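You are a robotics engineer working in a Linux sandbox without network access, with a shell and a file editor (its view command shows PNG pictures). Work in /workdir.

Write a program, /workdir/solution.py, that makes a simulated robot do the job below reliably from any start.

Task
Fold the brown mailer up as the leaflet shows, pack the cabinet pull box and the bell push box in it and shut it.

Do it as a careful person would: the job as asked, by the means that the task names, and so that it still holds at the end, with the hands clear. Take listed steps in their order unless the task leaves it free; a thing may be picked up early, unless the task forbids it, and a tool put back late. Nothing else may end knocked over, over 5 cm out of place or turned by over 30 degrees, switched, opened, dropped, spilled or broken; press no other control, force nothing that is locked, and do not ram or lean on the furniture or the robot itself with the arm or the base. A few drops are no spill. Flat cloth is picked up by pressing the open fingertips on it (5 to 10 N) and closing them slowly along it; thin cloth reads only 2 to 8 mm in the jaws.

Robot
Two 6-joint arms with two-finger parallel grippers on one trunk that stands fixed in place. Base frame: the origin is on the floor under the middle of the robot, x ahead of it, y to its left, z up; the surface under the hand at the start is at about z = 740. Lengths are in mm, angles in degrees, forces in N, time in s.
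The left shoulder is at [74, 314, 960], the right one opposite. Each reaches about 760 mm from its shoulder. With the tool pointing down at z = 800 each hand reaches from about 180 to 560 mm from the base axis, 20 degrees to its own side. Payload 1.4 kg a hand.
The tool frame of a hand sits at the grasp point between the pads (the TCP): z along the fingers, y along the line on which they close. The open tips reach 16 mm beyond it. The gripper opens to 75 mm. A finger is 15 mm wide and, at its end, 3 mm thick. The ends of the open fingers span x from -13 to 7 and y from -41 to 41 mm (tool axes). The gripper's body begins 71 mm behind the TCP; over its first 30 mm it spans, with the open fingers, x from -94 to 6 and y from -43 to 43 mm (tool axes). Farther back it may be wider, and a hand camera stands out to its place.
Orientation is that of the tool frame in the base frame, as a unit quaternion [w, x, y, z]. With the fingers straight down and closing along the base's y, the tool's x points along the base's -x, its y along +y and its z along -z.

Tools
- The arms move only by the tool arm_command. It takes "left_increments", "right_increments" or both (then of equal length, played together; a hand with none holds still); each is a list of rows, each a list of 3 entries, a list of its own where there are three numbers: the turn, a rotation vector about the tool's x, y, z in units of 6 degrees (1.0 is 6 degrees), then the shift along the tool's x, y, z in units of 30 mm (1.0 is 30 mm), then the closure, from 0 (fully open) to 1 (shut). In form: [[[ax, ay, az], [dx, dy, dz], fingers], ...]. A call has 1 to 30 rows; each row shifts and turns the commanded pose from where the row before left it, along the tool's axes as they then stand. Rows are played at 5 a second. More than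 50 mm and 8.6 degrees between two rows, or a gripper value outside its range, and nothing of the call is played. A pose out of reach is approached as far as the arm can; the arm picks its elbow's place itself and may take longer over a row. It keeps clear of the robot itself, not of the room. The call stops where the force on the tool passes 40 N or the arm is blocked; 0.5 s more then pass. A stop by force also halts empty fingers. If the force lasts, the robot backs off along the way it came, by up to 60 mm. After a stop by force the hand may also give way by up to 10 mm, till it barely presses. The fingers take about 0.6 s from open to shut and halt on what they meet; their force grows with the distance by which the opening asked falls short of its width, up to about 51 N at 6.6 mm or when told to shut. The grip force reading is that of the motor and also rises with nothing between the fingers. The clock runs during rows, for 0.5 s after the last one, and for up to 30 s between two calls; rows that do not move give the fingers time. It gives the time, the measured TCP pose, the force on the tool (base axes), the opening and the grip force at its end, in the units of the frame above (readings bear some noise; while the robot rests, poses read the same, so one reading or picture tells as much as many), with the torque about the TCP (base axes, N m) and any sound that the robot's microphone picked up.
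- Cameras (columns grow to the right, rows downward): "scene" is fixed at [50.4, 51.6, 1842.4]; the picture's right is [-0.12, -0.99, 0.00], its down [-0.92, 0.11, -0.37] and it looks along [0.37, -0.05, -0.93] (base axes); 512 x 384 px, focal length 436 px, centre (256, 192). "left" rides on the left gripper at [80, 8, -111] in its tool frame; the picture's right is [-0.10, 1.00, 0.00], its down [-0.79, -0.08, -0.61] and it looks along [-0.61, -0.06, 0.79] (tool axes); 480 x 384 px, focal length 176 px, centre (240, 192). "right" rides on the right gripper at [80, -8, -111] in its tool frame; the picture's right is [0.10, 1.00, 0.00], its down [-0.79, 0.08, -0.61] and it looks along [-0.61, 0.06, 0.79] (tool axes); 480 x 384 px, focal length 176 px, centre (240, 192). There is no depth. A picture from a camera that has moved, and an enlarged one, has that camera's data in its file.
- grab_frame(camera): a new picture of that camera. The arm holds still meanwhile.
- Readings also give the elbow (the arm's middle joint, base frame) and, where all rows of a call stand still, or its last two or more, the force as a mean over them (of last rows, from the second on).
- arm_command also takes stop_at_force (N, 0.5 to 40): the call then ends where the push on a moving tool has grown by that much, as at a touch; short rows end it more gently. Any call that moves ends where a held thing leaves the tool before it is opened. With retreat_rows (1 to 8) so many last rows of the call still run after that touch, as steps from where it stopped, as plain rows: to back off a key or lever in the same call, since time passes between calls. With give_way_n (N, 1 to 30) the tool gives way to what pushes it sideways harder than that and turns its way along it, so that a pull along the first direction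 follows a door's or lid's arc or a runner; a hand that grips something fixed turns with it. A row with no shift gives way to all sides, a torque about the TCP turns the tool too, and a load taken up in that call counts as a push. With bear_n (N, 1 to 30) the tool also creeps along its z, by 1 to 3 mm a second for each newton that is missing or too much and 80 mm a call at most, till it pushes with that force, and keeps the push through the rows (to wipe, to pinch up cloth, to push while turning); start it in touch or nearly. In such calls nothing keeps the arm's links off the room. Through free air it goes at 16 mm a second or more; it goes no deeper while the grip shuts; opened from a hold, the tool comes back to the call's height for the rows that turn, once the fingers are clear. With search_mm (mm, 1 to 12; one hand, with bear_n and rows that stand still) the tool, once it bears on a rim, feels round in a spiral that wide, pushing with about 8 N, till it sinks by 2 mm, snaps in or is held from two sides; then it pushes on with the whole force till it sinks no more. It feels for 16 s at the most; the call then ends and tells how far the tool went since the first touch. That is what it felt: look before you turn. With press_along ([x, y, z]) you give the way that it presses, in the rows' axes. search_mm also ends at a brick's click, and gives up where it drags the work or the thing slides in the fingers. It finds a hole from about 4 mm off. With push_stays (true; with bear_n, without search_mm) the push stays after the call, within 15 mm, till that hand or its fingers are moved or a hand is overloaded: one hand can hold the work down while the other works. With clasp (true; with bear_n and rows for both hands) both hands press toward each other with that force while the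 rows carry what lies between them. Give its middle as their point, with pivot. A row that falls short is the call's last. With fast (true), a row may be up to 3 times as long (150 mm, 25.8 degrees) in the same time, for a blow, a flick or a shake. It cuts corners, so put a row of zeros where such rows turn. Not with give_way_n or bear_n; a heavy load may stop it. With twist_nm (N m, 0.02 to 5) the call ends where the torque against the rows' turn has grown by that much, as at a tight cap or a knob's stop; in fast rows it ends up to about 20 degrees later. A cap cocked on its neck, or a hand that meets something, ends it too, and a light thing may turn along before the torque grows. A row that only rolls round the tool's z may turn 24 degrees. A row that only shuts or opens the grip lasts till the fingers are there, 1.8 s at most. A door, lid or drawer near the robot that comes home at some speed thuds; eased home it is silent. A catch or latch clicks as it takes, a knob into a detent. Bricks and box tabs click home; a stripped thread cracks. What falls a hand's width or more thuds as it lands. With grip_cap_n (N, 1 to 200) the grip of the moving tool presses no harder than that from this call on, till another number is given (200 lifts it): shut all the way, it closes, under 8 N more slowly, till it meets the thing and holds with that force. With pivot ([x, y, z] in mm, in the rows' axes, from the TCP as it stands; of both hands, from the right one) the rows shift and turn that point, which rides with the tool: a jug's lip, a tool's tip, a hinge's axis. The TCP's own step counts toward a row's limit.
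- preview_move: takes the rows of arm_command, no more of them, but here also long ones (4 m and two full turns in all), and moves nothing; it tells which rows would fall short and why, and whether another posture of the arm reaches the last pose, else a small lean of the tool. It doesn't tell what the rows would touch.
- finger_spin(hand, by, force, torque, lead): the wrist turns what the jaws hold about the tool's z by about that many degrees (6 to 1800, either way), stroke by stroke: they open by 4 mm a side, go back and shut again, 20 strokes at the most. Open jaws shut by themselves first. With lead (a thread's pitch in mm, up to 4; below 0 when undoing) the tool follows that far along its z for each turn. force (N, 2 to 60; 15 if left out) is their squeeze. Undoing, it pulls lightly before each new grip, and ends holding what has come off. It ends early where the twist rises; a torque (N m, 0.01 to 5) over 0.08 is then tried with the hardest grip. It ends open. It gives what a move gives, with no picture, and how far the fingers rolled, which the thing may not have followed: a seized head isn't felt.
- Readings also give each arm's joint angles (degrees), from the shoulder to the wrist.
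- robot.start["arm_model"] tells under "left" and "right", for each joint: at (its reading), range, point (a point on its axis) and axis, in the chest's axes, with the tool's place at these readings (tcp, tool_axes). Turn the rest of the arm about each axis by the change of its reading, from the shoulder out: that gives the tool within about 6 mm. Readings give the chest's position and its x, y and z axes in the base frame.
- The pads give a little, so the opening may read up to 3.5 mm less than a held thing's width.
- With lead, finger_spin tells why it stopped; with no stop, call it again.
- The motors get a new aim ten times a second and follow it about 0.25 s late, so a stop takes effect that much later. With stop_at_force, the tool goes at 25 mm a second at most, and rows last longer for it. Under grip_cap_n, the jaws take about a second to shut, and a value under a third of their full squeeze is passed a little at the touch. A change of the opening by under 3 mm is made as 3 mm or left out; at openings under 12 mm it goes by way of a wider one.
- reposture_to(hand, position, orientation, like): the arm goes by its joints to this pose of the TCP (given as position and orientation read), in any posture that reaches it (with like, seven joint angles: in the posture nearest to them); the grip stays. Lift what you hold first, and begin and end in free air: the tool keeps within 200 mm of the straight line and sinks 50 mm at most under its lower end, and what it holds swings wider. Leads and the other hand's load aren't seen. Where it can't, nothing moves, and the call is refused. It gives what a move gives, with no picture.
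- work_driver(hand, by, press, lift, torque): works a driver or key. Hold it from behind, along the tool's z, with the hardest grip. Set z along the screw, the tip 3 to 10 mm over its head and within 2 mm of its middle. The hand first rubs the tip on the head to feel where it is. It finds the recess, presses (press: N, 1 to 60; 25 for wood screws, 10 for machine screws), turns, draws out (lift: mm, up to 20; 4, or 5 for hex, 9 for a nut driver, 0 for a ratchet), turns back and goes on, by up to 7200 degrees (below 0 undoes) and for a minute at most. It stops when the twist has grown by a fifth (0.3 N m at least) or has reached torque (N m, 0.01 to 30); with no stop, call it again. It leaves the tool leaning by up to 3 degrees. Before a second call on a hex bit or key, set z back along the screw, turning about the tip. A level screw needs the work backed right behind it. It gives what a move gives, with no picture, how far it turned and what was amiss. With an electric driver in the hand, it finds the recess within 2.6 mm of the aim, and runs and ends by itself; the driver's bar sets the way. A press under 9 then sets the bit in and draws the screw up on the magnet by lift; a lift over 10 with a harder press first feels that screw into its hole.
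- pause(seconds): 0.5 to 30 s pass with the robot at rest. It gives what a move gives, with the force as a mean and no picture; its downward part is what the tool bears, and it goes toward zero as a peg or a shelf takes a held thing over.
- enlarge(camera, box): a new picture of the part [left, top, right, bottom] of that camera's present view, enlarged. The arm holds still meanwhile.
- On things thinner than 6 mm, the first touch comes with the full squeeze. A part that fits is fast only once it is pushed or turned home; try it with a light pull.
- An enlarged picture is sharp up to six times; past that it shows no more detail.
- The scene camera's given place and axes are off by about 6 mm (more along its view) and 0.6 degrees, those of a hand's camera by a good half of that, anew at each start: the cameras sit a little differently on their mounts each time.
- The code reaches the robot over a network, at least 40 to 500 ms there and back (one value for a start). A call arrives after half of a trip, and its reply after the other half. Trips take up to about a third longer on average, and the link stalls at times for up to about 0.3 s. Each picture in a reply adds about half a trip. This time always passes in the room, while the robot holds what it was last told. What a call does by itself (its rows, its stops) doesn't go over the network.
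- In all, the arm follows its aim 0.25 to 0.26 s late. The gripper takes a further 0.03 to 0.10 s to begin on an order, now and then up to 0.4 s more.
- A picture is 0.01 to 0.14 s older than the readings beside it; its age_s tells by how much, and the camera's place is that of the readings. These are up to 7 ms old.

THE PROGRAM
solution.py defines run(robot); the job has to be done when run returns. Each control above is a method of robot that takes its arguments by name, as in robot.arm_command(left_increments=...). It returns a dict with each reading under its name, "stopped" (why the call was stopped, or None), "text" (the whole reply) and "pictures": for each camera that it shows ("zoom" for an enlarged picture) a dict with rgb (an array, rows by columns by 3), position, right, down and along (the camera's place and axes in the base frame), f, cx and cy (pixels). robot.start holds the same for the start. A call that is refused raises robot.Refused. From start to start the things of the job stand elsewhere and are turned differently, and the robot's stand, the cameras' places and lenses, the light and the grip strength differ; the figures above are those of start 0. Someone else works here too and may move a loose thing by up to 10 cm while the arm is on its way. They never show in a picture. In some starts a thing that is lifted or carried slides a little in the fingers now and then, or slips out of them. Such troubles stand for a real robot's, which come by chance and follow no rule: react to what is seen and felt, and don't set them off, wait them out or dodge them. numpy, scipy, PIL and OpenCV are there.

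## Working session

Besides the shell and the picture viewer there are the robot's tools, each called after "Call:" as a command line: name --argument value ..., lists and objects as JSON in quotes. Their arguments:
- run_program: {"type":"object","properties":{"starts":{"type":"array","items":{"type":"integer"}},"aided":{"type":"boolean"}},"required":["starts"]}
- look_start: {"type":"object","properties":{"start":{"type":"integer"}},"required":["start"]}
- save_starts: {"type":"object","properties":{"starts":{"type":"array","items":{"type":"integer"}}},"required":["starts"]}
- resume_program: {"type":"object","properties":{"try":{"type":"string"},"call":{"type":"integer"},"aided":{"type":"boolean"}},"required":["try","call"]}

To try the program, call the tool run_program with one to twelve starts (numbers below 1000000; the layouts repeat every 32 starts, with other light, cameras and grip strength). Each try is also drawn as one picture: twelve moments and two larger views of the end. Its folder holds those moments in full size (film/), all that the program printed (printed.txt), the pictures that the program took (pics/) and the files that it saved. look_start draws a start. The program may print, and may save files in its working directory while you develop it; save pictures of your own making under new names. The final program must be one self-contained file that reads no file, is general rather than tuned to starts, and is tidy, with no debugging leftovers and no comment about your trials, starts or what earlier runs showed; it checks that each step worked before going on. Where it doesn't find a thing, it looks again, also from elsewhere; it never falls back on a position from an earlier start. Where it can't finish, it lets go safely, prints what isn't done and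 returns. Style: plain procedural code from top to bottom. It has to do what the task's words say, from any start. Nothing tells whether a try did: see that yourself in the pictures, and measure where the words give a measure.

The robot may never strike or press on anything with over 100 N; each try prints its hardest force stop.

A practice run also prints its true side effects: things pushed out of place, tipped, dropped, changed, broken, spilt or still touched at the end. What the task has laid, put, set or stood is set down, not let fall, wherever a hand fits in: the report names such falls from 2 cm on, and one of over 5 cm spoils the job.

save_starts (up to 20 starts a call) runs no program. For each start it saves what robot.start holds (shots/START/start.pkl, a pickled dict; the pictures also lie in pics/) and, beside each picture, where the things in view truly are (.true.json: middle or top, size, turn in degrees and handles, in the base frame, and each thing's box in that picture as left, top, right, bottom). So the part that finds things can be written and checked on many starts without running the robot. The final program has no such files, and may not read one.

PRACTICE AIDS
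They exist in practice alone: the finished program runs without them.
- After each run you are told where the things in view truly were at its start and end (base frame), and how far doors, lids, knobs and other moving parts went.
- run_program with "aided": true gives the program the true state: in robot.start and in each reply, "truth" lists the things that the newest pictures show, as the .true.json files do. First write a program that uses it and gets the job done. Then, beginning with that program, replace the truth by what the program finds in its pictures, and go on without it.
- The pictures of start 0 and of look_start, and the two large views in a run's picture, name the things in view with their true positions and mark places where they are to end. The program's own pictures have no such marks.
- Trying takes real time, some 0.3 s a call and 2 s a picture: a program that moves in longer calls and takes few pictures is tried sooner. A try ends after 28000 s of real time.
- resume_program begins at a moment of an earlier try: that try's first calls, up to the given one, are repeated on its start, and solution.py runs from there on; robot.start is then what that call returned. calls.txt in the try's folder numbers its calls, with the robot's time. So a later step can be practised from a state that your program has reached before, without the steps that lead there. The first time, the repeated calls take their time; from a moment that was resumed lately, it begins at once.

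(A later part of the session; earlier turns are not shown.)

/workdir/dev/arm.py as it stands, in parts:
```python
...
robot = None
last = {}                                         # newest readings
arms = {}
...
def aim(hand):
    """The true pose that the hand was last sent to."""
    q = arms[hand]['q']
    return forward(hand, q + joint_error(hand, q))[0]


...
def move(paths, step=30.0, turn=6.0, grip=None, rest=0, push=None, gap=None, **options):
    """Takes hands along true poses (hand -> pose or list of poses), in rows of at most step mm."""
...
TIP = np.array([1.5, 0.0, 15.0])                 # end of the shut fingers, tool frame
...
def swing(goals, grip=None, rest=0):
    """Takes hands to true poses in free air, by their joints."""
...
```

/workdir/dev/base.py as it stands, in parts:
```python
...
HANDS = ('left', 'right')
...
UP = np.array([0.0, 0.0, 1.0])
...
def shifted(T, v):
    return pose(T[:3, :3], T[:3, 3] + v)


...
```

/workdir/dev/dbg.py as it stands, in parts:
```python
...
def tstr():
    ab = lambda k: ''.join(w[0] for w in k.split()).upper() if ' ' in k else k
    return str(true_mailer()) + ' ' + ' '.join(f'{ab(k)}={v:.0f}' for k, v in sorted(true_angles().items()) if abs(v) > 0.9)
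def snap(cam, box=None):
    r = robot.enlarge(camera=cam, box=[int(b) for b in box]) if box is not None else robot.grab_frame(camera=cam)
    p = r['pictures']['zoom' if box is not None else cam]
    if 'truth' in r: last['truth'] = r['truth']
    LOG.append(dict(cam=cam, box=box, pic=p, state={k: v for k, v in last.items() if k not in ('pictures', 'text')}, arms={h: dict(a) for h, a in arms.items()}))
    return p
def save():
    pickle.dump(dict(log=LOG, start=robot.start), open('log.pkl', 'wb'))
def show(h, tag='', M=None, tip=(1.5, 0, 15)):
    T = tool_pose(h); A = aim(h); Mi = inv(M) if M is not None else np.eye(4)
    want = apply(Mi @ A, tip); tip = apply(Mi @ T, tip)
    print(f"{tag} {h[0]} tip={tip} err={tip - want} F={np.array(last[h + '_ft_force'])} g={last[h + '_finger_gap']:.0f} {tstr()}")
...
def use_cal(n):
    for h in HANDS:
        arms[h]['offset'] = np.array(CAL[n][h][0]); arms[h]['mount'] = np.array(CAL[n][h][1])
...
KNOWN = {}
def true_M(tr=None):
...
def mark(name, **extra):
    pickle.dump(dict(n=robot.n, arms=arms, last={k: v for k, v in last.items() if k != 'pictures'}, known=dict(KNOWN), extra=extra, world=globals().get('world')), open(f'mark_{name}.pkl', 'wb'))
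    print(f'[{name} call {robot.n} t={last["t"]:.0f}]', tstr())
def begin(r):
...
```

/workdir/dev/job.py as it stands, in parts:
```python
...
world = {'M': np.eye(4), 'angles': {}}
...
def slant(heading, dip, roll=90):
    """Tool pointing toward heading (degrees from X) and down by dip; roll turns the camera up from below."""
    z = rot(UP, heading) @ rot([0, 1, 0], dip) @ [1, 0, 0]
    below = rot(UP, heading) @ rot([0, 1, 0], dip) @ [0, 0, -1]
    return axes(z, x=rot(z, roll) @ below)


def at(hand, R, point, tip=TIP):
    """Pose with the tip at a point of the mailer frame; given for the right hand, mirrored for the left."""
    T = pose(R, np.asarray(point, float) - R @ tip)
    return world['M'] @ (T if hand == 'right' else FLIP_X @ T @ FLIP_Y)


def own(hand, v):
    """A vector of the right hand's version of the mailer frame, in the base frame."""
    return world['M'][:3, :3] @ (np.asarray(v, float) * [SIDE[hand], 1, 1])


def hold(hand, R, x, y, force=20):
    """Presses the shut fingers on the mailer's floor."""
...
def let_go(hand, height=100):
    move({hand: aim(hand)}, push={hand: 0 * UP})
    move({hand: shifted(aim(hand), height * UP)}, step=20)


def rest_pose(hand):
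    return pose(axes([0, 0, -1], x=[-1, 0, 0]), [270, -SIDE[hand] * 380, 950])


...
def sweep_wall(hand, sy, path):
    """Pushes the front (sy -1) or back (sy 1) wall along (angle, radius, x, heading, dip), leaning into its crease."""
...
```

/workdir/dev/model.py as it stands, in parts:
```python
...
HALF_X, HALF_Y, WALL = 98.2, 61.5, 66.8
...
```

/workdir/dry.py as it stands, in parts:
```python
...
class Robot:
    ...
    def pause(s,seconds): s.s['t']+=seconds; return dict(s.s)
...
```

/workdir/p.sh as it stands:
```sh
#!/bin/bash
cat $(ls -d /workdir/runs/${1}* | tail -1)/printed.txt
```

```bash
cd /workdir; cat dev/job.py; cat dev/dbg.py; cat e16.py 2>/dev/null || cat dev/e16.py; cat b.sh
```

```text
# ---------------------------------------------------------------- poses about the mailer
world = {'M': np.eye(4), 'angles': {}}
FLIP_X, FLIP_Y = np.diag([-1.0, 1, 1, 1]), np.diag([1.0, -1, 1, 1])


def slant(heading, dip, roll=90):
    """Tool pointing toward heading (degrees from X) and down by dip; roll turns the camera up from below."""
    z = rot(UP, heading) @ rot([0, 1, 0], dip) @ [1, 0, 0]
    below = rot(UP, heading) @ rot([0, 1, 0], dip) @ [0, 0, -1]
    return axes(z, x=rot(z, roll) @ below)


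def at(hand, R, point, tip=TIP):
    """Pose with the tip at a point of the mailer frame; given for the right hand, mirrored for the left."""
    T = pose(R, np.asarray(point, float) - R @ tip)
    return world['M'] @ (T if hand == 'right' else FLIP_X @ T @ FLIP_Y)


def own(hand, v):
    """A vector of the right hand's version of the mailer frame, in the base frame."""
    return world['M'][:3, :3] @ (np.asarray(v, float) * [SIDE[hand], 1, 1])


def hold(hand, R, x, y, force=20):
    """Presses the shut fingers on the mailer's floor."""
    arms[hand]['tip'] = TIP
    swing({hand: at(hand, R, [x, y, 90])}, grip=1)
    move({hand: at(hand, R, [x, y, 8])}, step=15, rest=1)
    move({hand: at(hand, R, [x, y, 1])}, step=4)
    move({hand: aim(hand)}, push={hand: -force * UP})


def let_go(hand, height=100):
    move({hand: aim(hand)}, push={hand: 0 * UP})
    move({hand: shifted(aim(hand), height * UP)}, step=20)


def rest_pose(hand):
    return pose(axes([0, 0, -1], x=[-1, 0, 0]), [270, -SIDE[hand] * 380, 950])


def prise(hand, hinge, out, length, camera, lean, top=38):
    """Bends a flat panel up: one finger bears behind its crease, the other lifts its edge. True if the edge was held."""
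    out, hinge = np.array([*out, 0.0]), np.array([*hinge, 1.5])
    gap = min(75, length + 11)
    camera = np.array([*camera, 0.0])
    flat = rot(np.cross(UP, camera), lean) @ axes([0, 0, -1], x=camera)
    s = np.sign(flat[:, 1] @ out)
    heel = np.array([7 if lean < 0 else -4, -s * gap / 2, 15])
    place = lambda a, up=0: at(hand, rot(np.cross(out, UP), a) @ flat, hinge + (length + 4.5 - gap) * out + up * UP, heel)
    bear = lambda share: np.array([heel[0], share * heel[1] * SIDE[hand], 15])
    swing({hand: place(-3, 60)}, grip=1 - gap / 75)
    move({hand: place(-3, 7)}, step=15, rest=2)
    settle(hand)
    arms[hand]['tip'] = bear(0)
    move({hand: place(-3)}, step=3)
    move({hand: place(-3)}, push={hand: -8 * UP}, rest=1)
    arms[hand]['tip'] = bear(0.4)
    move({hand: place(-3)}, push={hand: -18 * UP}, rest=1)
    move({hand: place(-3)}, grip=1, rest=7, grip_cap_n=12)
    before = last[hand + '_finger_gap']
    arms[hand]['tip'] = bear(1)
    move({hand: place(top)}, turn=3, rest=1)
    held = last[hand + '_finger_gap'] > length - 8
    print('  prise', before, last[hand + '_finger_gap'], tstr())
    move({hand: aim(hand)}, grip=0, rest=2)
    move({hand: aim(hand)}, push={hand: 0 * UP})
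    move({hand: place(top / 2, 60)}, step=15)
    return held


def crease_torque(angle, length=190):
    """N mm that a crease takes while it is being bent to that angle."""
    return (13 * min(1, angle / 15) + 0.36 * angle) * 4.0 * length / 190


def sweep_wall(hand, sy, path):
    """Pushes the front (sy -1) or back (sy 1) wall along (angle, radius, x, heading, dip), leaning into its crease."""
    for a, r, x, heading, dip in path:
        c, s = np.cos(np.radians(a)), np.sin(np.radians(a))
        goal = at(hand, slant(heading, dip), [x, sy * (HALF_Y + r * c + 5 * s), max(1.5, r * s - 5 * c)])
        move({hand: goal}, step=8, turn=4, push={hand: own(hand, [0, -sy * s, c]) * crease_torque(a) / r})
        show(hand, str(a), world['M'])


def slide_under(hand, R, start, end):
    """Sets the shut fingers down beside a bent panel and slides them under its edge."""
    arms[hand]['tip'] = TIP
    swing({hand: at(hand, R, [*start, 60])}, grip=1)
    move({hand: at(hand, R, [*start, 6])}, step=15, rest=1)
    settle(hand)
    move({hand: [at(hand, R, [*start, 1]), at(hand, R, [*end, 1])]}, step=6, rest=1)
    show(hand, 'under', world['M'])


def raise_front():
    hold('left', slant(180, 58), 10, 20)
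    slide_under('right', slant(138, 33), (65, -146), (65, -114))
    sweep_wall('right', -1, [(25, 52, 60, 138, 33), (50, 50, 55, 138, 35), (75, 46, 50, 138, 45), (100, 44, 50, 138, 55),
                             (125, 44, 50, 138, 60), (150, 44, 50, 138, 60)])
    move({'right': at('right', slant(138, 50), [50, -75, 46])}, step=10, push={'right': 0 * UP})
    move({'right': at('right', slant(138, 50), [60, -125, 70])}, step=20)
    let_go('left')


def wing_grip(a, depth=114):
    """The left hand's hold on the lid's wing while the back wall stands at angle a."""
    bend = np.interp(a, [0, 30, 60, 90, 115, 145], [30, 25, 15, -5, -22, -36])
    F = panel_frames({'back': a, 'right wing': bend})['right wing']
    return at('left', F[:3, :3] @ slant(191, 0), apply(F, [depth, 192, 0]))


def raise_back():
    hold('right', slant(150, 55), 35, -15)
    arms['left']['tip'] = TIP
    grip = wing_grip(0)
    before = shifted(grip, own('left', [42, 0, 0]))
    swing({'left': shifted(before, 60 * UP)}, grip=0.62)
    move({'left': shifted(before, 6 * UP)}, step=15, rest=1)
    settle('left')
    move({'left': [before, grip]}, step=6, rest=1); show('left', 'in', world['M'])
    move({'left': grip}, grip=1, rest=4, grip_cap_n=200); show('left', 'pinch', world['M'])
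    for a in range(15, 100, 16):
        normal = [0, -np.sin(np.radians(a)), np.cos(np.radians(a))]
        move({'left': [wing_grip(a - 8), wing_grip(a)]}, step=14, turn=4, push={'left': own('left', normal) * crease_torque(a) / 80})
        show('left', str(a), world['M'])
    move({'left': aim('left')}, push={'left': -6 * UP})
    let_go('right', 30)
    move({'right': at('right', slant(150, 55), [210, -40, 110])}, step=20); show('left', 'alone', world['M'])
    for a in (110, 125, 137, 148):
        move({'left': [wing_grip(a - 6), wing_grip(a)]}, step=10, turn=4); show('left', str(a), world['M'])
    snap('scene')
    move({'left': [wing_grip(a) for a in (135, 120, 105, 90, 78)]}, step=14, turn=4, push={'left': -2 * UP})
    move({'left': aim('left')}, push={'left': 0 * UP}); show('left', 'back', world['M'])
    move({'left': aim('left')}, grip=0.3, rest=2)
    move({'left': wing_grip(78, 175)}, step=15)


def flat_pose(x, y, yaw):
    return pose(rot(UP, yaw), [x, y, 741.5])


def presser(hand, point):
    """Pose of shut fingers standing on a point, leaning back toward their shoulder the farther off it is."""
    away = point[:2] - [60, -300 * SIDE[hand]]
    R = slant(np.degrees(np.arctan2(away[1], away[0])), np.interp(np.linalg.norm(away), [330, 560], [80, 55]), -60 * SIDE[hand])
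    return pose(R, point - R @ TIP)


def drag_flat(goal):
    """Slides the flat blank toward a pose with a finger of each hand on it."""
    M = world['M']
    turn = rotvec(goal[:3, :3] @ M[:3, :3].T)[2]
    share = min(1, 55 / (abs(turn) + 1e-6))
    way = [between(M, goal, s) for s in np.linspace(0, share, 6)]
    spots = np.array([(x, y, 0.5) for x, y in [(0, 0), (0, 95), (0, 185), (0, -95), (60, 190), (-60, 190)]
                      + [(s * x, y) for s in (1, -1) for x, y in ((135, 0), (203, 0), (120, 92), (120, -92), (60, 95), (60, -95))]])
    tracks = np.array([apply(T, spots) for T in way])
    reach = {h: np.linalg.norm(tracks[..., :2] - [60, -300 * SIDE[h]], axis=-1) for h in HANDS}
    cost = {h: (np.maximum(np.abs(reach[h] - 400) - 70, 0).max(0) + np.maximum(270 - tracks[..., 0], 0).max(0)) for h in HANDS}
    across = (tracks[:, :, None, 1] - tracks[:, None, :, 1]).min(0)
    total = cost['left'][:, None] + cost['right'][None] + 3 * np.maximum(190 - across, 0) - 0.1 * np.minimum(across, 320)
    picks = dict(zip(HANDS, np.unravel_index(total.argmin(), total.shape)))
    track = {h: tracks[:, picks[h]] for h in HANDS}
    print('  drag', round(turn), {h: spots[picks[h]][:2] for h in HANDS}, round(total.min()))
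    place = lambda k, up=0: {h: presser(h, track[h][k] + up * UP) for h in HANDS}
    for h in HANDS:
        arms[h]['tip'] = TIP
    swing(place(0, 70), grip=1)
    move(place(0, 6), step=15, rest=1)
    move(place(0), step=4, push={h: -7 * UP for h in HANDS}, rest=1)
    for k in range(1, len(way)):
        pull = {h: track[h][k] - track[h][k - 1] for h in HANDS}
        move(place(k), step=10, push={h: 4 * pull[h] / max(np.linalg.norm(pull[h]), 5) - 7 * UP for h in HANDS})
    for h in HANDS: show(h, '   end')
    move({h: aim(h) for h in HANDS}, push={h: 0 * UP for h in HANDS})
    move({h: shifted(aim(h), 70 * UP) for h in HANDS}, step=15)


def grasp_pose(P, flip, lean, height=7):
    """Tool pose over a box lying at P (x along its length), the jaws across it."""
    R = rot([0, 1, 0], lean) @ axes([0, 0, -1], x=[flip, 0, 0])
    return P @ pose(R, [0, 0, height] - R @ TIP)


def best_grasp(hand, places):
    options = [(flip, lean) for flip in (1, -1) for lean in (0, -12, 12, -24, 24, -34, 34)]
    score = lambda o: min(15, *[posture(hand, grasp_pose(P, *o))[1] for P in places]) - abs(o[1]) / 10
    return max(options, key=score)


def carry(hand, start, goal):
    how = best_grasp(hand, [start, goal])
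    A, B = grasp_pose(start, *how), grasp_pose(goal, *how)
    swing({hand: shifted(A, 70 * UP)}, grip=0)
    move({hand: shifted(A, 25 * UP)}, step=20, rest=1)
    settle(hand)
    move({hand: A}, step=10, rest=1)
    move({hand: A}, grip=1, rest=6, grip_cap_n=15)
    print('  carry', how, last[hand + '_finger_gap'])
    move({hand: [shifted(A, 30 * UP), shifted(B, 30 * UP)]}, step=20)
    move({hand: B}, step=8, rest=1)
    move({hand: B}, grip=0, rest=3)
    move({hand: shifted(B, 80 * UP)}, step=20)


def front_grip(hand, lift=0):
    F = panel_frames({'front': world['angles']['front']})['front']
    return at(hand, F[:3, :3] @ axes([0, 1, 0], x=[1, 0, 0]), apply(F, [48, -HALF_Y - 44 - lift, 0]))


def shift_mailer(goal, hand='right'):
    """Takes the mailer by its front wall and slides it to a pose."""
    arms[hand]['tip'] = TIP
    swing({hand: front_grip(hand, 70)}, grip=0.45)
    move({hand: front_grip(hand)}, step=15, rest=1)
    settle(hand)
    move({hand: aim(hand)}, grip=1, rest=4, grip_cap_n=200); show(hand, 'pinch', world['M'])
    M, way = world['M'], []
    for s in np.linspace(0, 1, 5)[1:]:
        world['M'] = between(M, goal, s)
        way.append(front_grip(hand))
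    move({hand: way}, step=15, turn=4, rest=1)
    move({hand: aim(hand)}, grip=0.5, rest=2)
    move({hand: front_grip(hand, 80)}, step=20)


def fold_ear(hand, wall):
    """Sweeps an ear round till it nearly lies against its wall, so that it springs back square."""
    sy = 1 if wall == 'back' else -1
    def spot(e, reach=40, up=0):
        F = panel_frames({wall: world['angles'][wall], f'right {wall} ear': e})[f'right {wall} ear']
        R = slant(np.interp(e, [40, 130], [180, 120]), np.interp(e, [40, 130], [45, 62])) if sy > 0 else slant(135, 65)
        return at(hand, R, apply(F, [94.9 + reach, sy * (HALF_Y + 30), -5]) + up * UP), own(hand, F[:3, 2])
    arms[hand]['tip'] = TIP
    swing({hand: shifted(spot(-25, 75, 30)[0], (0 if sy > 0 else 50) * UP)}, grip=1)
    move({hand: spot(-25)[0]}, step=15)
    for e in range(0, 166, 33):
        move({hand: [spot(e - 16)[0], spot(e)[0]]}, step=10, turn=5, push={hand: spot(e)[1] * crease_torque(e, 60) / 40})
        if e > 90: show(hand, str(e), world['M'])
    move({hand: [spot(130)[0], spot(100)[0], spot(70)[0]]}, step=12, push={hand: 0 * UP})
    move({hand: spot(70, 40, 70)[0]}, step=20)


def roll_side(hand):
    """Lifts a side, rolls it over the ears between the open fingers and squeezes it home."""
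    slide_under(hand, slant(180, 33), (254, -15), (222, -15))
    for outer, curl, reach, dip in ((20, 13, 52, 33), (45, 19, 50, 33), (70, 26, 48, 35), (90, 32, 46, 42), (90, 45, 46, 50),
                                    (90, 60, 46, 62), (90, 75, 44, 75), (90, 83, 42, 83), (90, 90, 42, 90)):
        F = panel_frames({'right outer': outer, 'right top': curl, 'right inner': curl})['right inner']
        tip = apply(F, [172 + reach, -15, -3])
        gap = 0 if outer < 60 else min(75, (100 - tip[0]) / np.sin(np.radians(dip))) if outer == 90 else 75
        R = slant(180, dip)
        upper = np.array([1.5, np.sign(R[2, 1] - R[0, 1]) * gap / 2, 15])
        push = own(hand, F[:3, 2]) * crease_torque(curl, 120) / reach * (curl < 50)
        move({hand: at(hand, R, tip, upper)}, step=8, turn=3, gap=gap, push={hand: push}, rest=1)
        show(hand, f'{outer},{curl}', world['M'])
        if curl in (45, 75): snap(hand)
    move({hand: aim(hand)}, grip=1, rest=4); show(hand, 'squeeze', world['M'])
    move({hand: aim(hand)}, grip=0.65, rest=3); show(hand, 'open', world['M'])
    move({hand: shifted(aim(hand), 90 * UP)}, step=15)


# ---------------------------------------------------------------- development aids
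import pickle
np.set_printoptions(precision=1, suppress=True, linewidth=200)
LOG = []
KEY = {'wall top': 'top', 'outer wall': 'outer', 'inner wall': 'inner', 'lid wing': 'wing', 'front wall': 'front', 'back wall': 'back', 'tuck flap': 'flap'}
def short(n):
    n = n.replace('brown mailer ', '')
    for a, b in KEY.items(): n = n.replace(a, b)
    return n
def true_angles(tr=None):
    import collections
    return collections.defaultdict(float, {short(t['name']): t['now'] for t in (tr or last.get('truth') or []) if 'now' in t})
def true_mailer(tr=None):
    m = [t for t in (tr or last.get('truth') or []) if t['name'] == 'brown mailer']
    return '%d,%d,%d,%d,%d' % (*m[0]['centre'], m[0]['yaw'], m[0]['tilt']) if m else ''
def tstr():
    ab = lambda k: ''.join(w[0] for w in k.split()).upper() if ' ' in k else k
    return str(true_mailer()) + ' ' + ' '.join(f'{ab(k)}={v:.0f}' for k, v in sorted(true_angles().items()) if abs(v) > 0.9)
def snap(cam, box=None):
    r = robot.enlarge(camera=cam, box=[int(b) for b in box]) if box is not None else robot.grab_frame(camera=cam)
    p = r['pictures']['zoom' if box is not None else cam]
    if 'truth' in r: last['truth'] = r['truth']
    LOG.append(dict(cam=cam, box=box, pic=p, state={k: v for k, v in last.items() if k not in ('pictures', 'text')}, arms={h: dict(a) for h, a in arms.items()}))
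    return p
def save():
    pickle.dump(dict(log=LOG, start=robot.start), open('log.pkl', 'wb'))
def show(h, tag='', M=None, tip=(1.5, 0, 15)):
    T = tool_pose(h); A = aim(h); Mi = inv(M) if M is not None else np.eye(4)
    want = apply(Mi @ A, tip); tip = apply(Mi @ T, tip)
    print(f"{tag} {h[0]} tip={tip} err={tip - want} F={np.array(last[h + '_ft_force'])} g={last[h + '_finger_gap']:.0f} {tstr()}")
CAL = {11: {'left': ([0.09, -0.19, 0.83, -2.05, -0.25, -0.52], [1.57, -2.47, 4.52, 0.07, 0.19, 0.09]),
            'right': ([-0.27, -0.35, 0.76, -0.64, -0.58, -0.74], [2.95, 3.29, -3.96, -0.2, 0.03, -0.13])},
       27: {'left': ([-1.3, -0.75, 1.56, -0.6, -2.22, 2.16], [-1.8, -0.34, -2.0, 0.06, -0.17, -0.08]), 'right': ([0.29, -1.32, 2.26, -2.45, 0.24, 3.28], [-1.18, 0.82, -0.14, 0.45, -0.08, 0.06])}}
def use_cal(n):
    for h in HANDS:
        arms[h]['offset'] = np.array(CAL[n][h][0]); arms[h]['mount'] = np.array(CAL[n][h][1])
FLATC = {'front': (0, -94.7), 'back': (0, 95.2), 'lid': (0, 188.2), 'flap': (0, 278)}
for _s, _k in (('left', -1), ('right', 1)):
    FLATC.update({_s + ' ' + n: (_k * x, y) for n, x, y in (('front ear', 122.5, -93.7), ('back ear', 122.5, 93.7), ('outer', 132, 0), ('top', 168.9, 0), ('inner', 205.1, 0), ('wing', 112, 189))})
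KNOWN = {}
def true_M(tr=None):
    tr = tr or last['truth']; KNOWN.update(true_angles(tr)); F = panel_frames(KNOWN)
    m = [t for t in tr if t['name'] == 'brown mailer'][0]
    A = [[0, 0, 0]]; B = [m['centre']]
    for t in tr:
        n = short(t['name'])
        if n in FLATC:
            A.append(apply(F[n], [*FLATC[n], 0])); B.append(t['centre'])
    A = np.array(A, float); B = np.array(B, float)
    f = lambda x: np.r_[(apply(pose(rot(UP, x[2]), [x[0], x[1], 741.5]), A) - B)[:, :2].ravel(), (x[2] - m['yaw']) * 1.0]
    x = least_squares(f, [*m['centre'][:2], m['yaw']], loss='soft_l1').x
    return pose(rot(UP, x[2]), [x[0], x[1], 741.5])

def remarks(reply):
    for line in reply['text'].split('\n'):
        if not line.startswith(('t:', 'left_', 'right_', 'chest', 'truth', 'stops so far')) and 'joints allow' not in line and line.strip():
            print('  >>', line[:300])
def preview(h, T):
    D = inv(arms[h]['sent']) @ T
    r = robot.preview_move(**{h + '_increments': [[(rotvec(D[:3, :3]) / 6).tolist(), (D[:3, 3] / 30).tolist(), 0.0]]})
    return r['text']

RESUME = None
class Counter:
    """Counts the calls, so that a checkpoint knows its call number."""
    def __init__(s, r, n=0): s.r = r; s.n = n; s.start = r.start; s.Refused = getattr(r, 'Refused', Exception); s.dry = hasattr(r, 'T') and isinstance(r.T, dict)
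    def __getattr__(s, k):
        def f(*a, **kw):
            s.n += 1
            return getattr(s.r, k)(*a, **kw)
        return f
def mark(name, **extra):
    pickle.dump(dict(n=robot.n, arms=arms, last={k: v for k, v in last.items() if k != 'pictures'}, known=dict(KNOWN), extra=extra, world=globals().get('world')), open(f'mark_{name}.pkl', 'wb'))
    print(f'[{name} call {robot.n} t={last["t"]:.0f}]', tstr())
def begin(r):
    global robot
    if RESUME is None:
        connect(Counter(r)); return None
    import base64
    S = pickle.loads(base64.b64decode(RESUME)); robot = Counter(r, S['n']); arms.update(S['arms']); last.update(S['last']); KNOWN.update(S['known'])
    if S['world'] is not None: world.update(S['world'])
    if robot.dry: r.resume(S)
    return S
def see(dry=None):
    swing({h:rest_pose(h) for h in HANDS}); snap('scene'); print('see',tstr())
    if not robot.dry: world['M']=true_M(); world['angles'].update(KNOWN)
    elif dry is not None: world['M']=dry
def run(r):
    S=begin(r); use_cal(27); C=flat_pose(400,10,-90); world['angles'].update(KNOWN)
    if STAGE<1:
        shift_mailer(C); see(C); mark('square')
    if STAGE<2:
        for h in ('right','left'):
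            hold(OTHER[h],slant(180,72),15,-15,14)
            fold_ear(h,'front'); fold_ear(h,'back'); swing({h:rest_pose(h)}); let_go(OTHER[h]); see()
        mark('ears')
    h='right'
    if STAGE<3:
        for k in range(3):
            if prise(h,(172,0),(1,0),63.8,(0,-1),18,45) or robot.dry: break
        mark('prised')
    hold(OTHER[h],slant(180,72),15,-15,20); roll_side(h); swing({h:rest_pose(h)}); let_go(OTHER[h]); see(); mark('side')
STAGE=0
#!/bin/bash
# b.sh exp.py [run mark]
cd /workdir/dev; cat base.py model.py arm.py $(ls sight.py job.py 2>/dev/null) dbg.py "$1" > ../solution.py
if [ -n "$2" ]; then f=$(ls -d /workdir/runs/${2}* | tail -1)/mark_$3.pkl; echo "RESUME = '$(base64 -w0 $f)'" >> ../solution.py; python3 -c "import pickle;print('$f call',pickle.load(open('$f','rb'))['n'])"; fi
python3 -m py_compile ../solution.py
```

Call:
resume_program --try "030_start27" --call 137 --aided true

```text
start 27: the program ran to its end; ended at 470 s after 112 calls; force stops 0; side effects: none; picture: runs/031_start27/film.png
truly, at the start (base frame, mm): brown mailer middle [400.0, 18.0, 741.0], turned -85.0 degrees; cabinet pull box middle [483.0, 303.0, 750.0], turned 154.0 degrees; brown mailer inside top [404.0, 18.0, 743.0], turned -85.0 degrees; bell push box middle [556.0, -218.0, 750.0], turned -144.0 degrees; brown mailer left inner wall middle [384.0, 223.0, 741.0], turned to 0.0 degrees (shut 90.0, open 0.0); brown mailer right inner wall middle [417.0, -186.0, 741.0], turned to 0.0 degrees (shut 90.0, open 0.0); brown mailer left wall top middle [387.0, 186.0, 741.0], turned to 0.0 degrees (shut 90.0, open 0.0); brown mailer right wall top middle [414.0, -150.0, 741.0], turned to 0.0 degrees (shut 90.0, open 0.0); leaflet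 middle [755.0, -404.0, 873.0], turned -91.0 degrees; brown mailer left outer wall middle [390.0, 150.0, 741.0], turned to 0.0 degrees (shut 90.0, open 0.0); brown mailer right front ear middle [317.0, -112.0, 741.0], turned to -0.0 degrees (shut 90.0, open 0.0)
truly, at the end (base frame, mm): brown mailer middle [407.0, 9.0, 741.0], turned -90.0 degrees; cabinet pull box middle [403.0, 520.0, 750.0], turned -180.0 degrees; brown mailer inside top [411.0, 9.0, 743.0], turned -90.0 degrees; bell push box middle [556.0, -218.0, 750.0], turned -144.0 degrees; brown mailer left inner wall middle [407.0, 214.0, 742.0], turned to 0.0 degrees (shut 90.0, open 0.0); brown mailer right inner wall middle [406.0, -117.0, 835.0], turned to 49.4 degrees (shut 90.0, open 0.0); brown mailer left wall top middle [407.0, 178.0, 742.0], turned to 0.0 degrees (shut 90.0, open 0.0); brown mailer right wall top middle [406.0, -126.0, 801.0], turned to 1.5 degrees (shut 90.0, open 0.0); brown mailer left front ear middle [352.0, 105.0, 783.0], turned to 88.4 degrees (shut 90.0, open 0.0); brown mailer left outer wall middle [407.0, 141.0, 742.0], turned to 0.0 degrees (shut 90.0, open 0.0); brown mailer right front ear middle [352.0, -87.0, 783.0], turned to 87.1 degrees (shut 90.0, open 0.0); brown mailer right outer wall middle [406.0, -107.0, 770.0], turned to 58.0 degrees (shut 90.0, open 0.0); brown mailer left back ear middle [461.0, 108.0, 783.0], turned to 80.9 degrees (shut 90.0, open 0.0); brown mailer left lid wing middle [534.0, 121.0, 851.0], turned to -1.5 degrees (shut 90.0, open 0.0); brown mailer right back ear middle [461.0, -91.0, 783.0], turned to 78.4 degrees (shut 90.0, open 0.0); brown mailer right lid wing middle [533.0, -103.0, 851.0], turned to -0.8 degrees (shut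 90.0, open 0.0)
truly, parts that move: brown mailer left inner wall turns from 90 (shut) to 0 (open) degrees: 0 at the start, 0 to 0 on the way, 0 at the end; brown mailer right inner wall turns from 90 (shut) to 0 (open) degrees: 0 at the start, 0 to 85.2 on the way, 49.4 at the end; brown mailer left wall top turns from 90 (shut) to 0 (open) degrees: 0 at the start, 0 to 0 on the way, 0 at the end; brown mailer right wall top turns from 90 (shut) to 0 (open) degrees: 0 at the start, -0.6 to 12.1 on the way, 1.5 at the end; brown mailer left outer wall turns from 90 (shut) to 0 (open) degrees: 0 at the start, 0 to 0.9 on the way, 0 at the end; brown mailer right front ear turns from 90 (shut) to 0 (open) degrees: -0 at the start, -1.5 to 170.2 on the way, 87.1 at the end; brown mailer left front ear turns from 90 (shut) to 0 (open) degrees: -1.5 at the start, -1.7 to 172 on the way, 88.4 at the end; brown mailer left back ear turns from 90 (shut) to 0 (open) degrees: 0.1 at the start, -5.4 to 157.6 on the way, 80.9 at the end
 33.4] err=[-3.4  8.6  0. ] F=[-5.8  3.9  0.7] g=0 407,9,741,-90,0 back=48 front=58 LBE=158 LFE=88 LW=-2 lid=-1 RBE=78 RFE=87
see 407,10,741,-90,0 LBE=81 LFE=88 LW=-2 RBE=78 RFE=87
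[ears call 207 t=379] 407,10,741,-90,0 LBE=81 LFE=88 LW=-2 RBE=78 RFE=87
  prise 66.6 59.9 407,6,742,-90,0 back=54 front=58 LBE=81 LFE=88 lid=-1 RBE=114 RFE=87 RI=47
[prised call 219 t=406] 406,9,742,-90,0 back=54 front=58 LFE=88 lid=-1 RBE=78 RFE=87 RI=19
under r tip=[226.3 -14.8   0.8] err=[ 4.3  0.2 -0.2] F=[ 3.3 -4.  -1.9] g=0 406,9,741,-90,0 back=54 front=58 LBE=81 LFE=88 lid=-1 RBE=78 RFE=87 RI=19
20,13 r tip=[204.4 -17.1  55. ] err=[-0.8 -2.1 -6.9] F=[ 4.8 -2.6 -3.4] g=0 406,9,741,-90,0 back=54 front=58 LBE=81 LFE=88 lid=-1 RBE=78 RFE=87 RI=29 RO=14 RT=6
45,19 r tip=[158.4 -15.4  97.3] err=[ 0.7 -0.4 -5.4] F=[ 4.8 -3.8 -1.3] g=0 406,9,741,-90,0 back=54 front=58 LBE=81 LFE=88 RBE=78 RFE=87 RI=40 RO=37 RT=10
70,26 r tip=[115.8 -16.8  83.9] err=[-3.3 -1.8  2.6] F=[ 0.1 -1.6  2.5] g=75 406,9,741,-90,0 back=54 front=58 LBE=81 LFE=88 RBE=78 RFE=87 RI=40 RO=69 RT=10
90,32 r tip=[ 72.8 -16.2  71. ] err=[-4.5 -1.2  0.6] F=[-2.8 -1.5  0.7] g=69 406,9,741,-90,0 back=54 front=58 LBE=81 LFE=88 RBE=94 RFE=93 RI=48 RO=92 RT=11
90,45 r tip=[ 67.4 -15.5  61.3] err=[-6.3 -0.5  8.6] F=[-6.2 -2.4  4.6] g=69 406,9,741,-90,0 back=55 front=58 LBE=81 LFE=88 RBE=101 RFE=102 RI=56 RO=96 RT=12
90,60 r tip=[ 65.7 -14.9  59.6] err=[-9.8  0.1 22.6] F=[-3.6 -6.5  9.6] g=57 406,9,741,-90,0 back=56 front=58 LBE=81 LFE=88 RBE=107 RFE=109 RI=63 RO=100 RT=12
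90,75 r tip=[ 63.9 -14.   61.3] err=[-19.6   1.   33.6] F=[-5.7 -5.1 12.1] g=49 406,9,741,-90,0 back=57 front=58 LBE=81 LFE=88 RBE=110 RFE=115 RI=70 RO=102 RT=10
90,83 r tip=[ 63.4 -13.   62.6] err=[-25.8   2.   36.1] F=[-4.3 -3.8 15. ] g=45 406,9,741,-90,0 back=58 front=58 LBE=81 LFE=88 RBE=112 RFE=118 RI=75 RO=102 RT=8
90,90 r tip=[ 63.2 -12.   63.5] err=[-31.    3.   38.5] F=[-4.8 -3.  14.8] g=43 406,9,741,-90,0 back=59 front=58 LBE=81 LFE=88 RBE=113 RFE=119 RI=78 RO=102 RT=7
squeeze r tip=[ 65.7 -11.5  63.3] err=[-28.5   3.5  38.3] F=[-4.3 -1.1 15.5] g=41 406,9,741,-90,0 back=60 front=59 LBE=81 LFE=88 RBE=113 RFE=119 RI=84 RO=102 RT=4
open r tip=[ 67.2 -11.   63.1] err=[-27.    4.   38.1] F=[-3.7 -1.3 15.2] g=40 407,9,741,-90,0 back=60 front=60 LBE=81 LFE=88 RBE=113 RFE=119 RI=85 RO=101 RT=4
see 407,9,741,-90,0 LBE=81 LFE=88 LW=-2 RBE=78 RFE=87 RI=49 RO=58 RT=2
[side call 249 t=470] 407,9,741,-90,0 LBE=81 LFE=88 LW=-2 RBE=78 RFE=87 RI=49 RO=58 RT=2
```

```bash
cd /workdir; ./p.sh 031 | cut -c1-220 | head -70; ls runs/031_start27 runs/031_start27/film runs/031_start27/pics
```

```text
pinch r tip=[ 50.3 -74.4  41.2] err=[ 2.3  0.5 -0.8] F=[0.3 1.2 0.7] g=2 431,105,742,-57,0 back=70 front=72 LBE=-1 LFE=-1 RBE=-1 RFE=-1
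see 407,10,742,-90,0 LBE=-1 LFE=-1 LW=-2 RBE=-1 RFE=-1
[square call 149 t=275] 407,10,742,-90,0 LBE=-1 LFE=-1 LW=-2 RBE=-1 RFE=-1
99 r tip=[ 95.8 -36.1  37.4] err=[ 2.2 -3.8 -3.4] F=[-4.3 -4.9  0.9] g=0 407,10,741,-90,0 back=63 front=76 LBE=-1 LFE=-1 lid=-1 RBE=-1 RFE=94
132 r tip=[ 73.1 -45.9  33.2] err=[ 1.3 -6.7 -5.4] F=[-2.3 -3.9  3.1] g=0 407,10,741,-90,0 back=63 front=64 LBE=-1 LFE=-1 lid=-1 RBE=-1 RFE=131
165 r tip=[ 62.8 -68.   24.6] err=[  5.2 -11.8  -8.6] F=[3.8 0.4 0.4] g=0 407,10,741,-90,0 back=63 front=57 LBE=-1 LFE=-1 lid=-1 RBE=-1 RFE=170
99 r tip=[93.8 28.3 37.4] err=[ 0.2 -5.2 -4.3] F=[ 4.5 -0.4 -2.3] g=0 407,10,741,-90,0 back=65 front=57 LBE=-1 LFE=-1 RBE=94 RFE=87
132 r tip=[67.8 45.6 42.6] err=[-4.1  5.3  3.3] F=[-4.  -3.1  2.2] g=0 407,10,741,-90,0 back=59 front=57 LBE=-1 LFE=-1 lid=-1 RBE=131 RFE=87
165 r tip=[61.3 66.5 35.6] err=[3.7 9.3 2.3] F=[-6.  -3.7  2.3] g=0 407,10,741,-90,0 back=49 front=57 LBE=-1 LFE=-1 lid=-1 RBE=154 RFE=87
see 407,10,741,-90,0 LBE=-1 LFE=-1 LW=-2 RBE=78 RFE=87
99 l tip=[-92.8 -39.7  35. ] err=[ 0.7 -7.5 -5.8] F=[-4.   4.9  0.6] g=0 407,9,741,-90,0 back=53 front=74 LBE=-1 LFE=101 lid=-1 RBE=78 RFE=87
132 l tip=[-69.  -44.5  35.1] err=[ 2.9 -5.4 -3.6] F=[0.6 1.5 3.2] g=0 407,9,741,-90,0 back=53 front=65 LBE=-1 LFE=133 lid=-1 RBE=78 RFE=87
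165 l tip=[-60.4 -69.   24.4] err=[ -2.9 -12.8  -8.8] F=[ 2.6 -1.  -0.7] g=0 407,9,741,-90,0 back=53 front=58 LBE=-1 LFE=172 lid=-1 RBE=78 RFE=87
99 l tip=[-91.2  27.6  36.5] err=[ 2.3 -5.9 -5.3] F=[ 4.9  0.4 -2.1] g=0 407,9,741,-90,0 back=68 front=58 LBE=100 LFE=88 LW=-2 RBE=78 RFE=87
132 l tip=[-68.5  43.1  36.1] err=[ 3.4  2.7 -3.2] F=[-2.8  2.9 -0.6] g=0 407,9,741,-90,0 back=61 front=58 LBE=136 LFE=88 LW=-2 lid=-1 RBE=78 RFE=87
165 l tip=[-61.   65.8  33.4] err=[-3.4  8.6  0. ] F=[-5.8  3.9  0.7] g=0 407,9,741,-90,0 back=48 front=58 LBE=158 LFE=88 LW=-2 lid=-1 RBE=78 RFE=87
see 407,10,741,-90,0 LBE=81 LFE=88 LW=-2 RBE=78 RFE=87
[ears call 207 t=379] 407,10,741,-90,0 LBE=81 LFE=88 LW=-2 RBE=78 RFE=87
  prise 66.6 59.9 407,6,742,-90,0 back=54 front=58 LBE=81 LFE=88 lid=-1 RBE=114 RFE=87 RI=47
[prised call 219 t=406] 406,9,742,-90,0 back=54 front=58 LFE=88 lid=-1 RBE=78 RFE=87 RI=19
under r tip=[226.3 -14.8   0.8] err=[ 4.3  0.2 -0.2] F=[ 3.3 -4.  -1.9] g=0 406,9,741,-90,0 back=54 front=58 LBE=81 LFE=88 lid=-1 RBE=78 RFE=87 RI=19
20,13 r tip=[204.4 -17.1  55. ] err=[-0.8 -2.1 -6.9] F=[ 4.8 -2.6 -3.4] g=0 406,9,741,-90,0 back=54 front=58 LBE=81 LFE=88 lid=-1 RBE=78 RFE=87 RI=29 RO=14 RT=6
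45,19 r tip=[158.4 -15.4  97.3] err=[ 0.7 -0.4 -5.4] F=[ 4.8 -3.8 -1.3] g=0 406,9,741,-90,0 back=54 front=58 LBE=81 LFE=88 RBE=78 RFE=87 RI=40 RO=37 RT=10
70,26 r tip=[115.8 -16.8  83.9] err=[-3.3 -1.8  2.6] F=[ 0.1 -1.6  2.5] g=75 406,9,741,-90,0 back=54 front=58 LBE=81 LFE=88 RBE=78 RFE=87 RI=40 RO=69 RT=10
90,32 r tip=[ 72.8 -16.2  71. ] err=[-4.5 -1.2  0.6] F=[-2.8 -1.5  0.7] g=69 406,9,741,-90,0 back=54 front=58 LBE=81 LFE=88 RBE=94 RFE=93 RI=48 RO=92 RT=11
90,45 r tip=[ 67.4 -15.5  61.3] err=[-6.3 -0.5  8.6] F=[-6.2 -2.4  4.6] g=69 406,9,741,-90,0 back=55 front=58 LBE=81 LFE=88 RBE=101 RFE=102 RI=56 RO=96 RT=12
90,60 r tip=[ 65.7 -14.9  59.6] err=[-9.8  0.1 22.6] F=[-3.6 -6.5  9.6] g=57 406,9,741,-90,0 back=56 front=58 LBE=81 LFE=88 RBE=107 RFE=109 RI=63 RO=100 RT=12
90,75 r tip=[ 63.9 -14.   61.3] err=[-19.6   1.   33.6] F=[-5.7 -5.1 12.1] g=49 406,9,741,-90,0 back=57 front=58 LBE=81 LFE=88 RBE=110 RFE=115 RI=70 RO=102 RT=10
90,83 r tip=[ 63.4 -13.   62.6] err=[-25.8   2.   36.1] F=[-4.3 -3.8 15. ] g=45 406,9,741,-90,0 back=58 front=58 LBE=81 LFE=88 RBE=112 RFE=118 RI=75 RO=102 RT=8
90,90 r tip=[ 63.2 -12.   63.5] err=[-31.    3.   38.5] F=[-4.8 -3.  14.8] g=43 406,9,741,-90,0 back=59 front=58 LBE=81 LFE=88 RBE=113 RFE=119 RI=78 RO=102 RT=7
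squeeze r tip=[ 65.7 -11.5  63.3] err=[-28.5   3.5  38.3] F=[-4.3 -1.1 15.5] g=41 406,9,741,-90,0 back=60 front=59 LBE=81 LFE=88 RBE=113 RFE=119 RI=84 RO=102 RT=4
open r tip=[ 67.2 -11.   63.1] err=[-27.    4.   38.1] F=[-3.7 -1.3 15.2] g=40 407,9,741,-90,0 back=60 front=60 LBE=81 LFE=88 RBE=113 RFE=119 RI=85 RO=101 RT=4
see 407,9,741,-90,0 LBE=81 LFE=88 LW=-2 RBE=78 RFE=87 RI=49 RO=58 RT=2
[side call 249 t=470] 407,9,741,-90,0 LBE=81 LFE=88 LW=-2 RBE=78 RFE=87 RI=49 RO=58 RT=2
runs/031_start27:
calls.txt
film
film.png
mark_ears.pkl
mark_prised.pkl
mark_side.pkl
mark_square.pkl
pics
printed.txt
solution.py

runs/031_start27/film:
00_191s.png
01_215s.png
02_228s.png
03_252s.png
04_275s.png
05_306s.png
06_323s.png
07_345s.png
08_379s.png
09_423s.png
10_451s.png
11_470s.png

runs/031_start27/pics:
168_scene.json
168_scene.png
181_scene.json
181_scene.png
213_scene.json
213_scene.png
244_scene.json
244_scene.png
275_right.json
275_right.png
278_right.json
278_right.png
289_scene.json
289_scene.png
```

View /workdir/runs/031_start27/film.png

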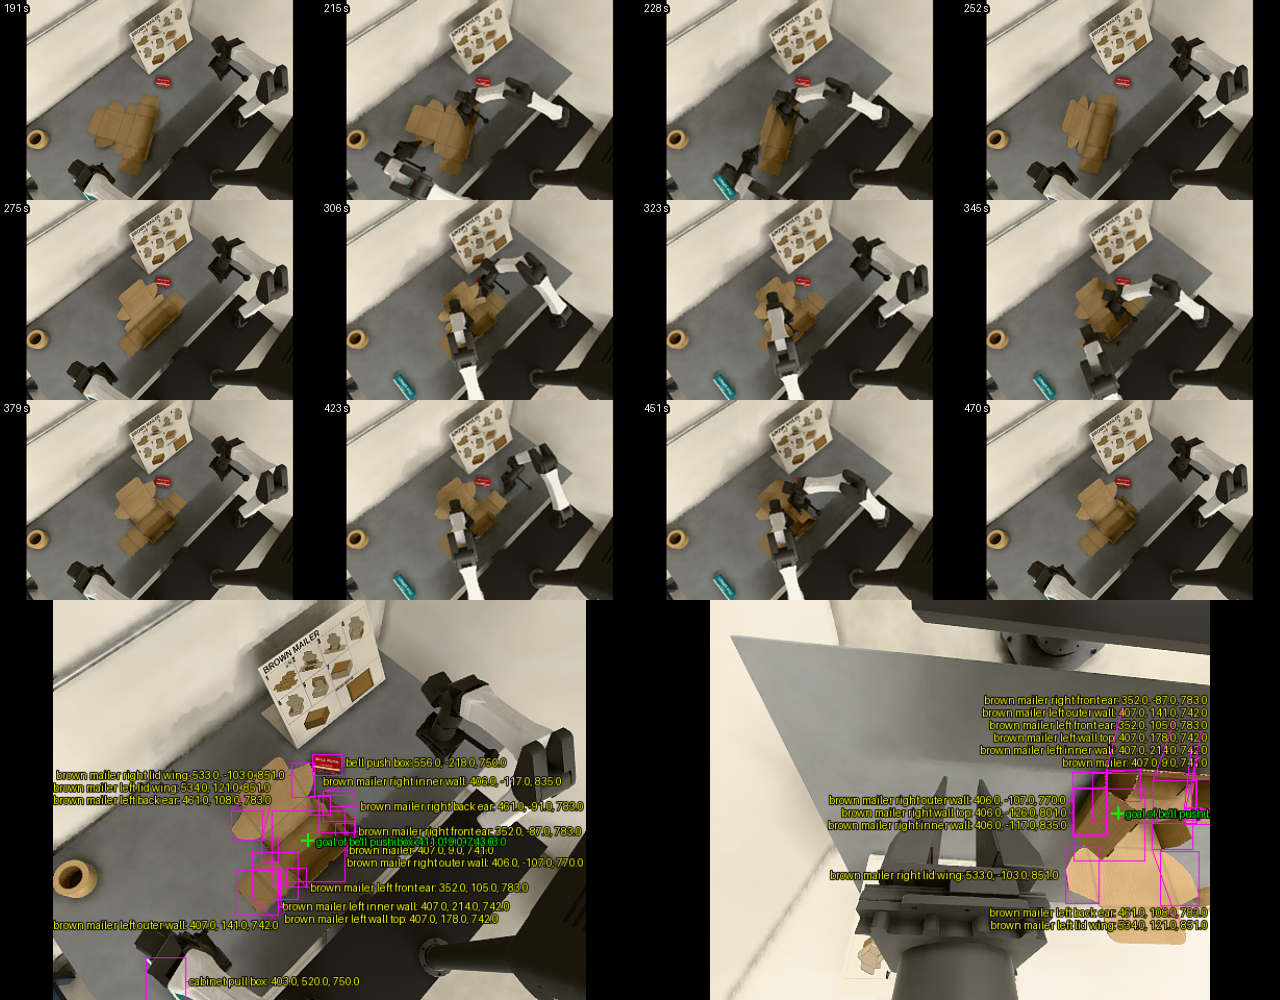

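```bash
cd /workdir; cat sheet.py; python3 - <<'E'
from PIL import Image
import glob
fs=['runs/031_start27/pics/275_right.png','runs/031_start27/pics/278_right.png']
ims=[Image.open(f).convert('RGB') for f in fs]
f=Image.open('runs/031_start27/film/10_451s.png').convert('RGB').crop((200,120,440,312)).resize((480,384))
g=Image.open('runs/031_start27/film/11_470s.png').convert('RGB').crop((200,120,440,312)).resize((480,384))
S=Image.new('RGB',(960,768))
for i,im in enumerate(ims+[f,g]): S.paste(im,((i%2)*480,(i//2)*384))
S.save('pics/s.png')
E
```

```text
import sys,glob,numpy as np,cv2
# usage: sheet.py run|last cols [scale] [ids or a:b]
d=sorted(glob.glob('/workdir/runs/*'))[-1] if sys.argv[1]=='last' else sorted(glob.glob(f'/workdir/runs/{sys.argv[1]}*'))[-1]
c=int(sys.argv[2]); sc=float(sys.argv[3]) if len(sys.argv)>3 else 1
fs=[f for f in sorted(glob.glob(d+'/pics/*.png'),key=lambda f:int(f.split('/')[-1].split('_')[0])) if '/000_' not in f]
sel=sys.argv[4:]
if sel and sel[0].isalpha():
    fs=[f for f in fs if sel[0] in f.split('/')[-1]]; sel=sel[1:]
if sel:
    if ':' in sel[0]: fs=eval('fs['+sel[0]+']')
    else: fs=[f for f in fs if str(int(f.split('/')[-1].split('_')[0])) in sel]
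ims=[]
for f in fs:
    im=cv2.imread(f); t=np.zeros((384,512,3),np.uint8); t[:im.shape[0],:im.shape[1]]=im[:384,:512]
    t=cv2.resize(t,None,fx=sc,fy=sc,interpolation=cv2.INTER_AREA)
    cv2.putText(t,f.split('/')[-1][:-4],(2,14),0,0.5,(0,255,255),1); ims.append(t)
while len(ims)%c: ims.append(ims[0]*0)
cv2.imwrite('/workdir/pics/s.png',np.vstack([np.hstack(ims[i:i+c]) for i in range(0,len(ims),c)]))
print(d,len(fs))
```

View /workdir/pics/s.png

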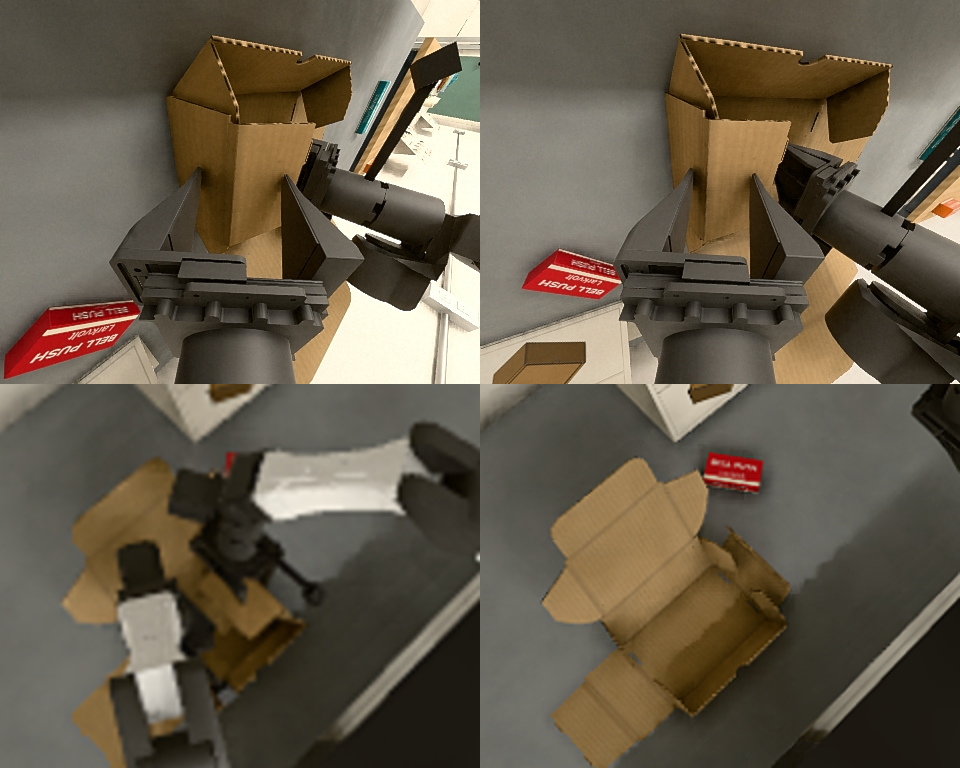

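```bash
cd /workdir
cat > dev/e17.py <<'E'
def see(dry=None):
    swing({h:rest_pose(h) for h in HANDS}); snap('scene'); print('see',tstr())
    if not robot.dry: world['M']=true_M(); world['angles'].update(KNOWN)
    elif dry is not None: world['M']=dry
def run(r):
    S=begin(r); use_cal(27); world['angles'].update(KNOWN)
    hold('left', slant(180,68), 35, 22, 14)
    h='right'; arms[h]['tip']=TIP
    swing({h: at(h, slant(138,45), [50,-115,90])}, grip=1)
    move({h: at(h, slant(138,45), [50,-100,42])}, step=15)
    sweep_wall(h, -1, [(75, 46, 50, 138, 45), (100, 44, 50, 138, 55), (125, 46, 50, 138, 60), (145, 48, 50, 138, 65)])
    snap('scene')
    for f in (10,15,20,26):
        move({h: at(h, slant(138,68), [50,-14,8])}, step=8, push={h: -f*UP}, rest=2); show(h, 'press %d'%f, world['M'])
    snap('right'); snap('left')
    def back():
        move({h: at(h, slant(138, 60), [50, -45, 46])}, step=10, push={h: 0 * UP})
        move({h: at(h, slant(138, 50), [50, -100, 46])}, step=10, rest=3); show(h,'rest',world['M'])
    back()
    for wait in (0,0,30):
        for a,r_,x,he,d in [(100, 44, 50, 138, 55), (125, 46, 50, 138, 60), (145, 48, 50, 138, 65)]:
            c, s = np.cos(np.radians(a)), np.sin(np.radians(a))
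            move({h: at(h, slant(he, d), [x, -(HALF_Y + r_ * c + 5 * s), r_ * s - 5 * c])}, step=12, push={h: own(h, [0, s, c]) * 4})
        move({h: at(h, slant(138,68), [50,-14,8])}, step=8, push={h: -22*UP}, rest=2)
        for k in range(2*(wait>0)): last.update(robot.pause(seconds=wait))
        show(h, 'again', world['M']); back()
    last.update(robot.pause(seconds=30)); show(h,'later',world['M'])
    move({h: shifted(aim(h),80*UP)}); let_go('left'); see(); mark('over')
E
./b.sh e17.py 031 square; python3 dry.py 27 | cut -c1-200 | grep -v "tip=" | head -30
```

```text
/workdir/runs/031_start27/mark_square.pkl call 149
  !! call 5 arms,plate,jl,jr [120.  -4.  54.  19.]  
  !! call 6 arms,plate,jl,jr [117. -17.  54.  19.]  
  !! call 7 arms,plate,jl,jr [96. 17. 54. 23.]  
  !! call 16 arms,plate,jl,jr [102.  -0.  54.  24.]  
  !! call 22 arms,plate,jl,jr [102.  -0.  54.  24.]  
  !! call 28 arms,plate,jl,jr [102.  -0.  54.  24.]  
  !! call 34 arms,plate,jl,jr [102.  -0.  54.  24.]  
  !! call 35 arms,plate,jl,jr [112.  10.  54.  27.]  
see 407,10,742,-90,0 LBE=-1 LFE=-1 LW=-2 RBE=-1 RFE=-1
[over call 194 t=436] 407,10,742,-90,0 LBE=-1 LFE=-1 LW=-2 RBE=-1 RFE=-1
dry ok, t= 436.2
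```

```bash
cd /workdir; sed -i 's/slant(138,45)/slant(150,55)/g; s/(75, 46, 50, 138, 45)/(75, 46, 50, 150, 55)/; s/slant(138, 50)/slant(150, 56)/' dev/e17.py; ./b.sh e17.py 031 square; python3 dry.py 27 | cut -c1-200 | grep -v "tip=" | head -30
```

```text
/workdir/runs/031_start27/mark_square.pkl call 149
  !! call 5 arms,plate,jl,jr [122.  17.  54.  23.]  
  !! call 6 arms,plate,jl,jr [123.   5.  54.  33.]  
  !! call 16 arms,plate,jl,jr [103.   8.  54.  34.]  
  !! call 22 arms,plate,jl,jr [103.   8.  54.  34.]  
  !! call 28 arms,plate,jl,jr [103.   8.  54.  34.]  
  !! call 34 arms,plate,jl,jr [103.   8.  54.  34.]  
see 407,10,742,-90,0 LBE=-1 LFE=-1 LW=-2 RBE=-1 RFE=-1
[over call 194 t=436] 407,10,742,-90,0 LBE=-1 LFE=-1 LW=-2 RBE=-1 RFE=-1
dry ok, t= 436.0
```

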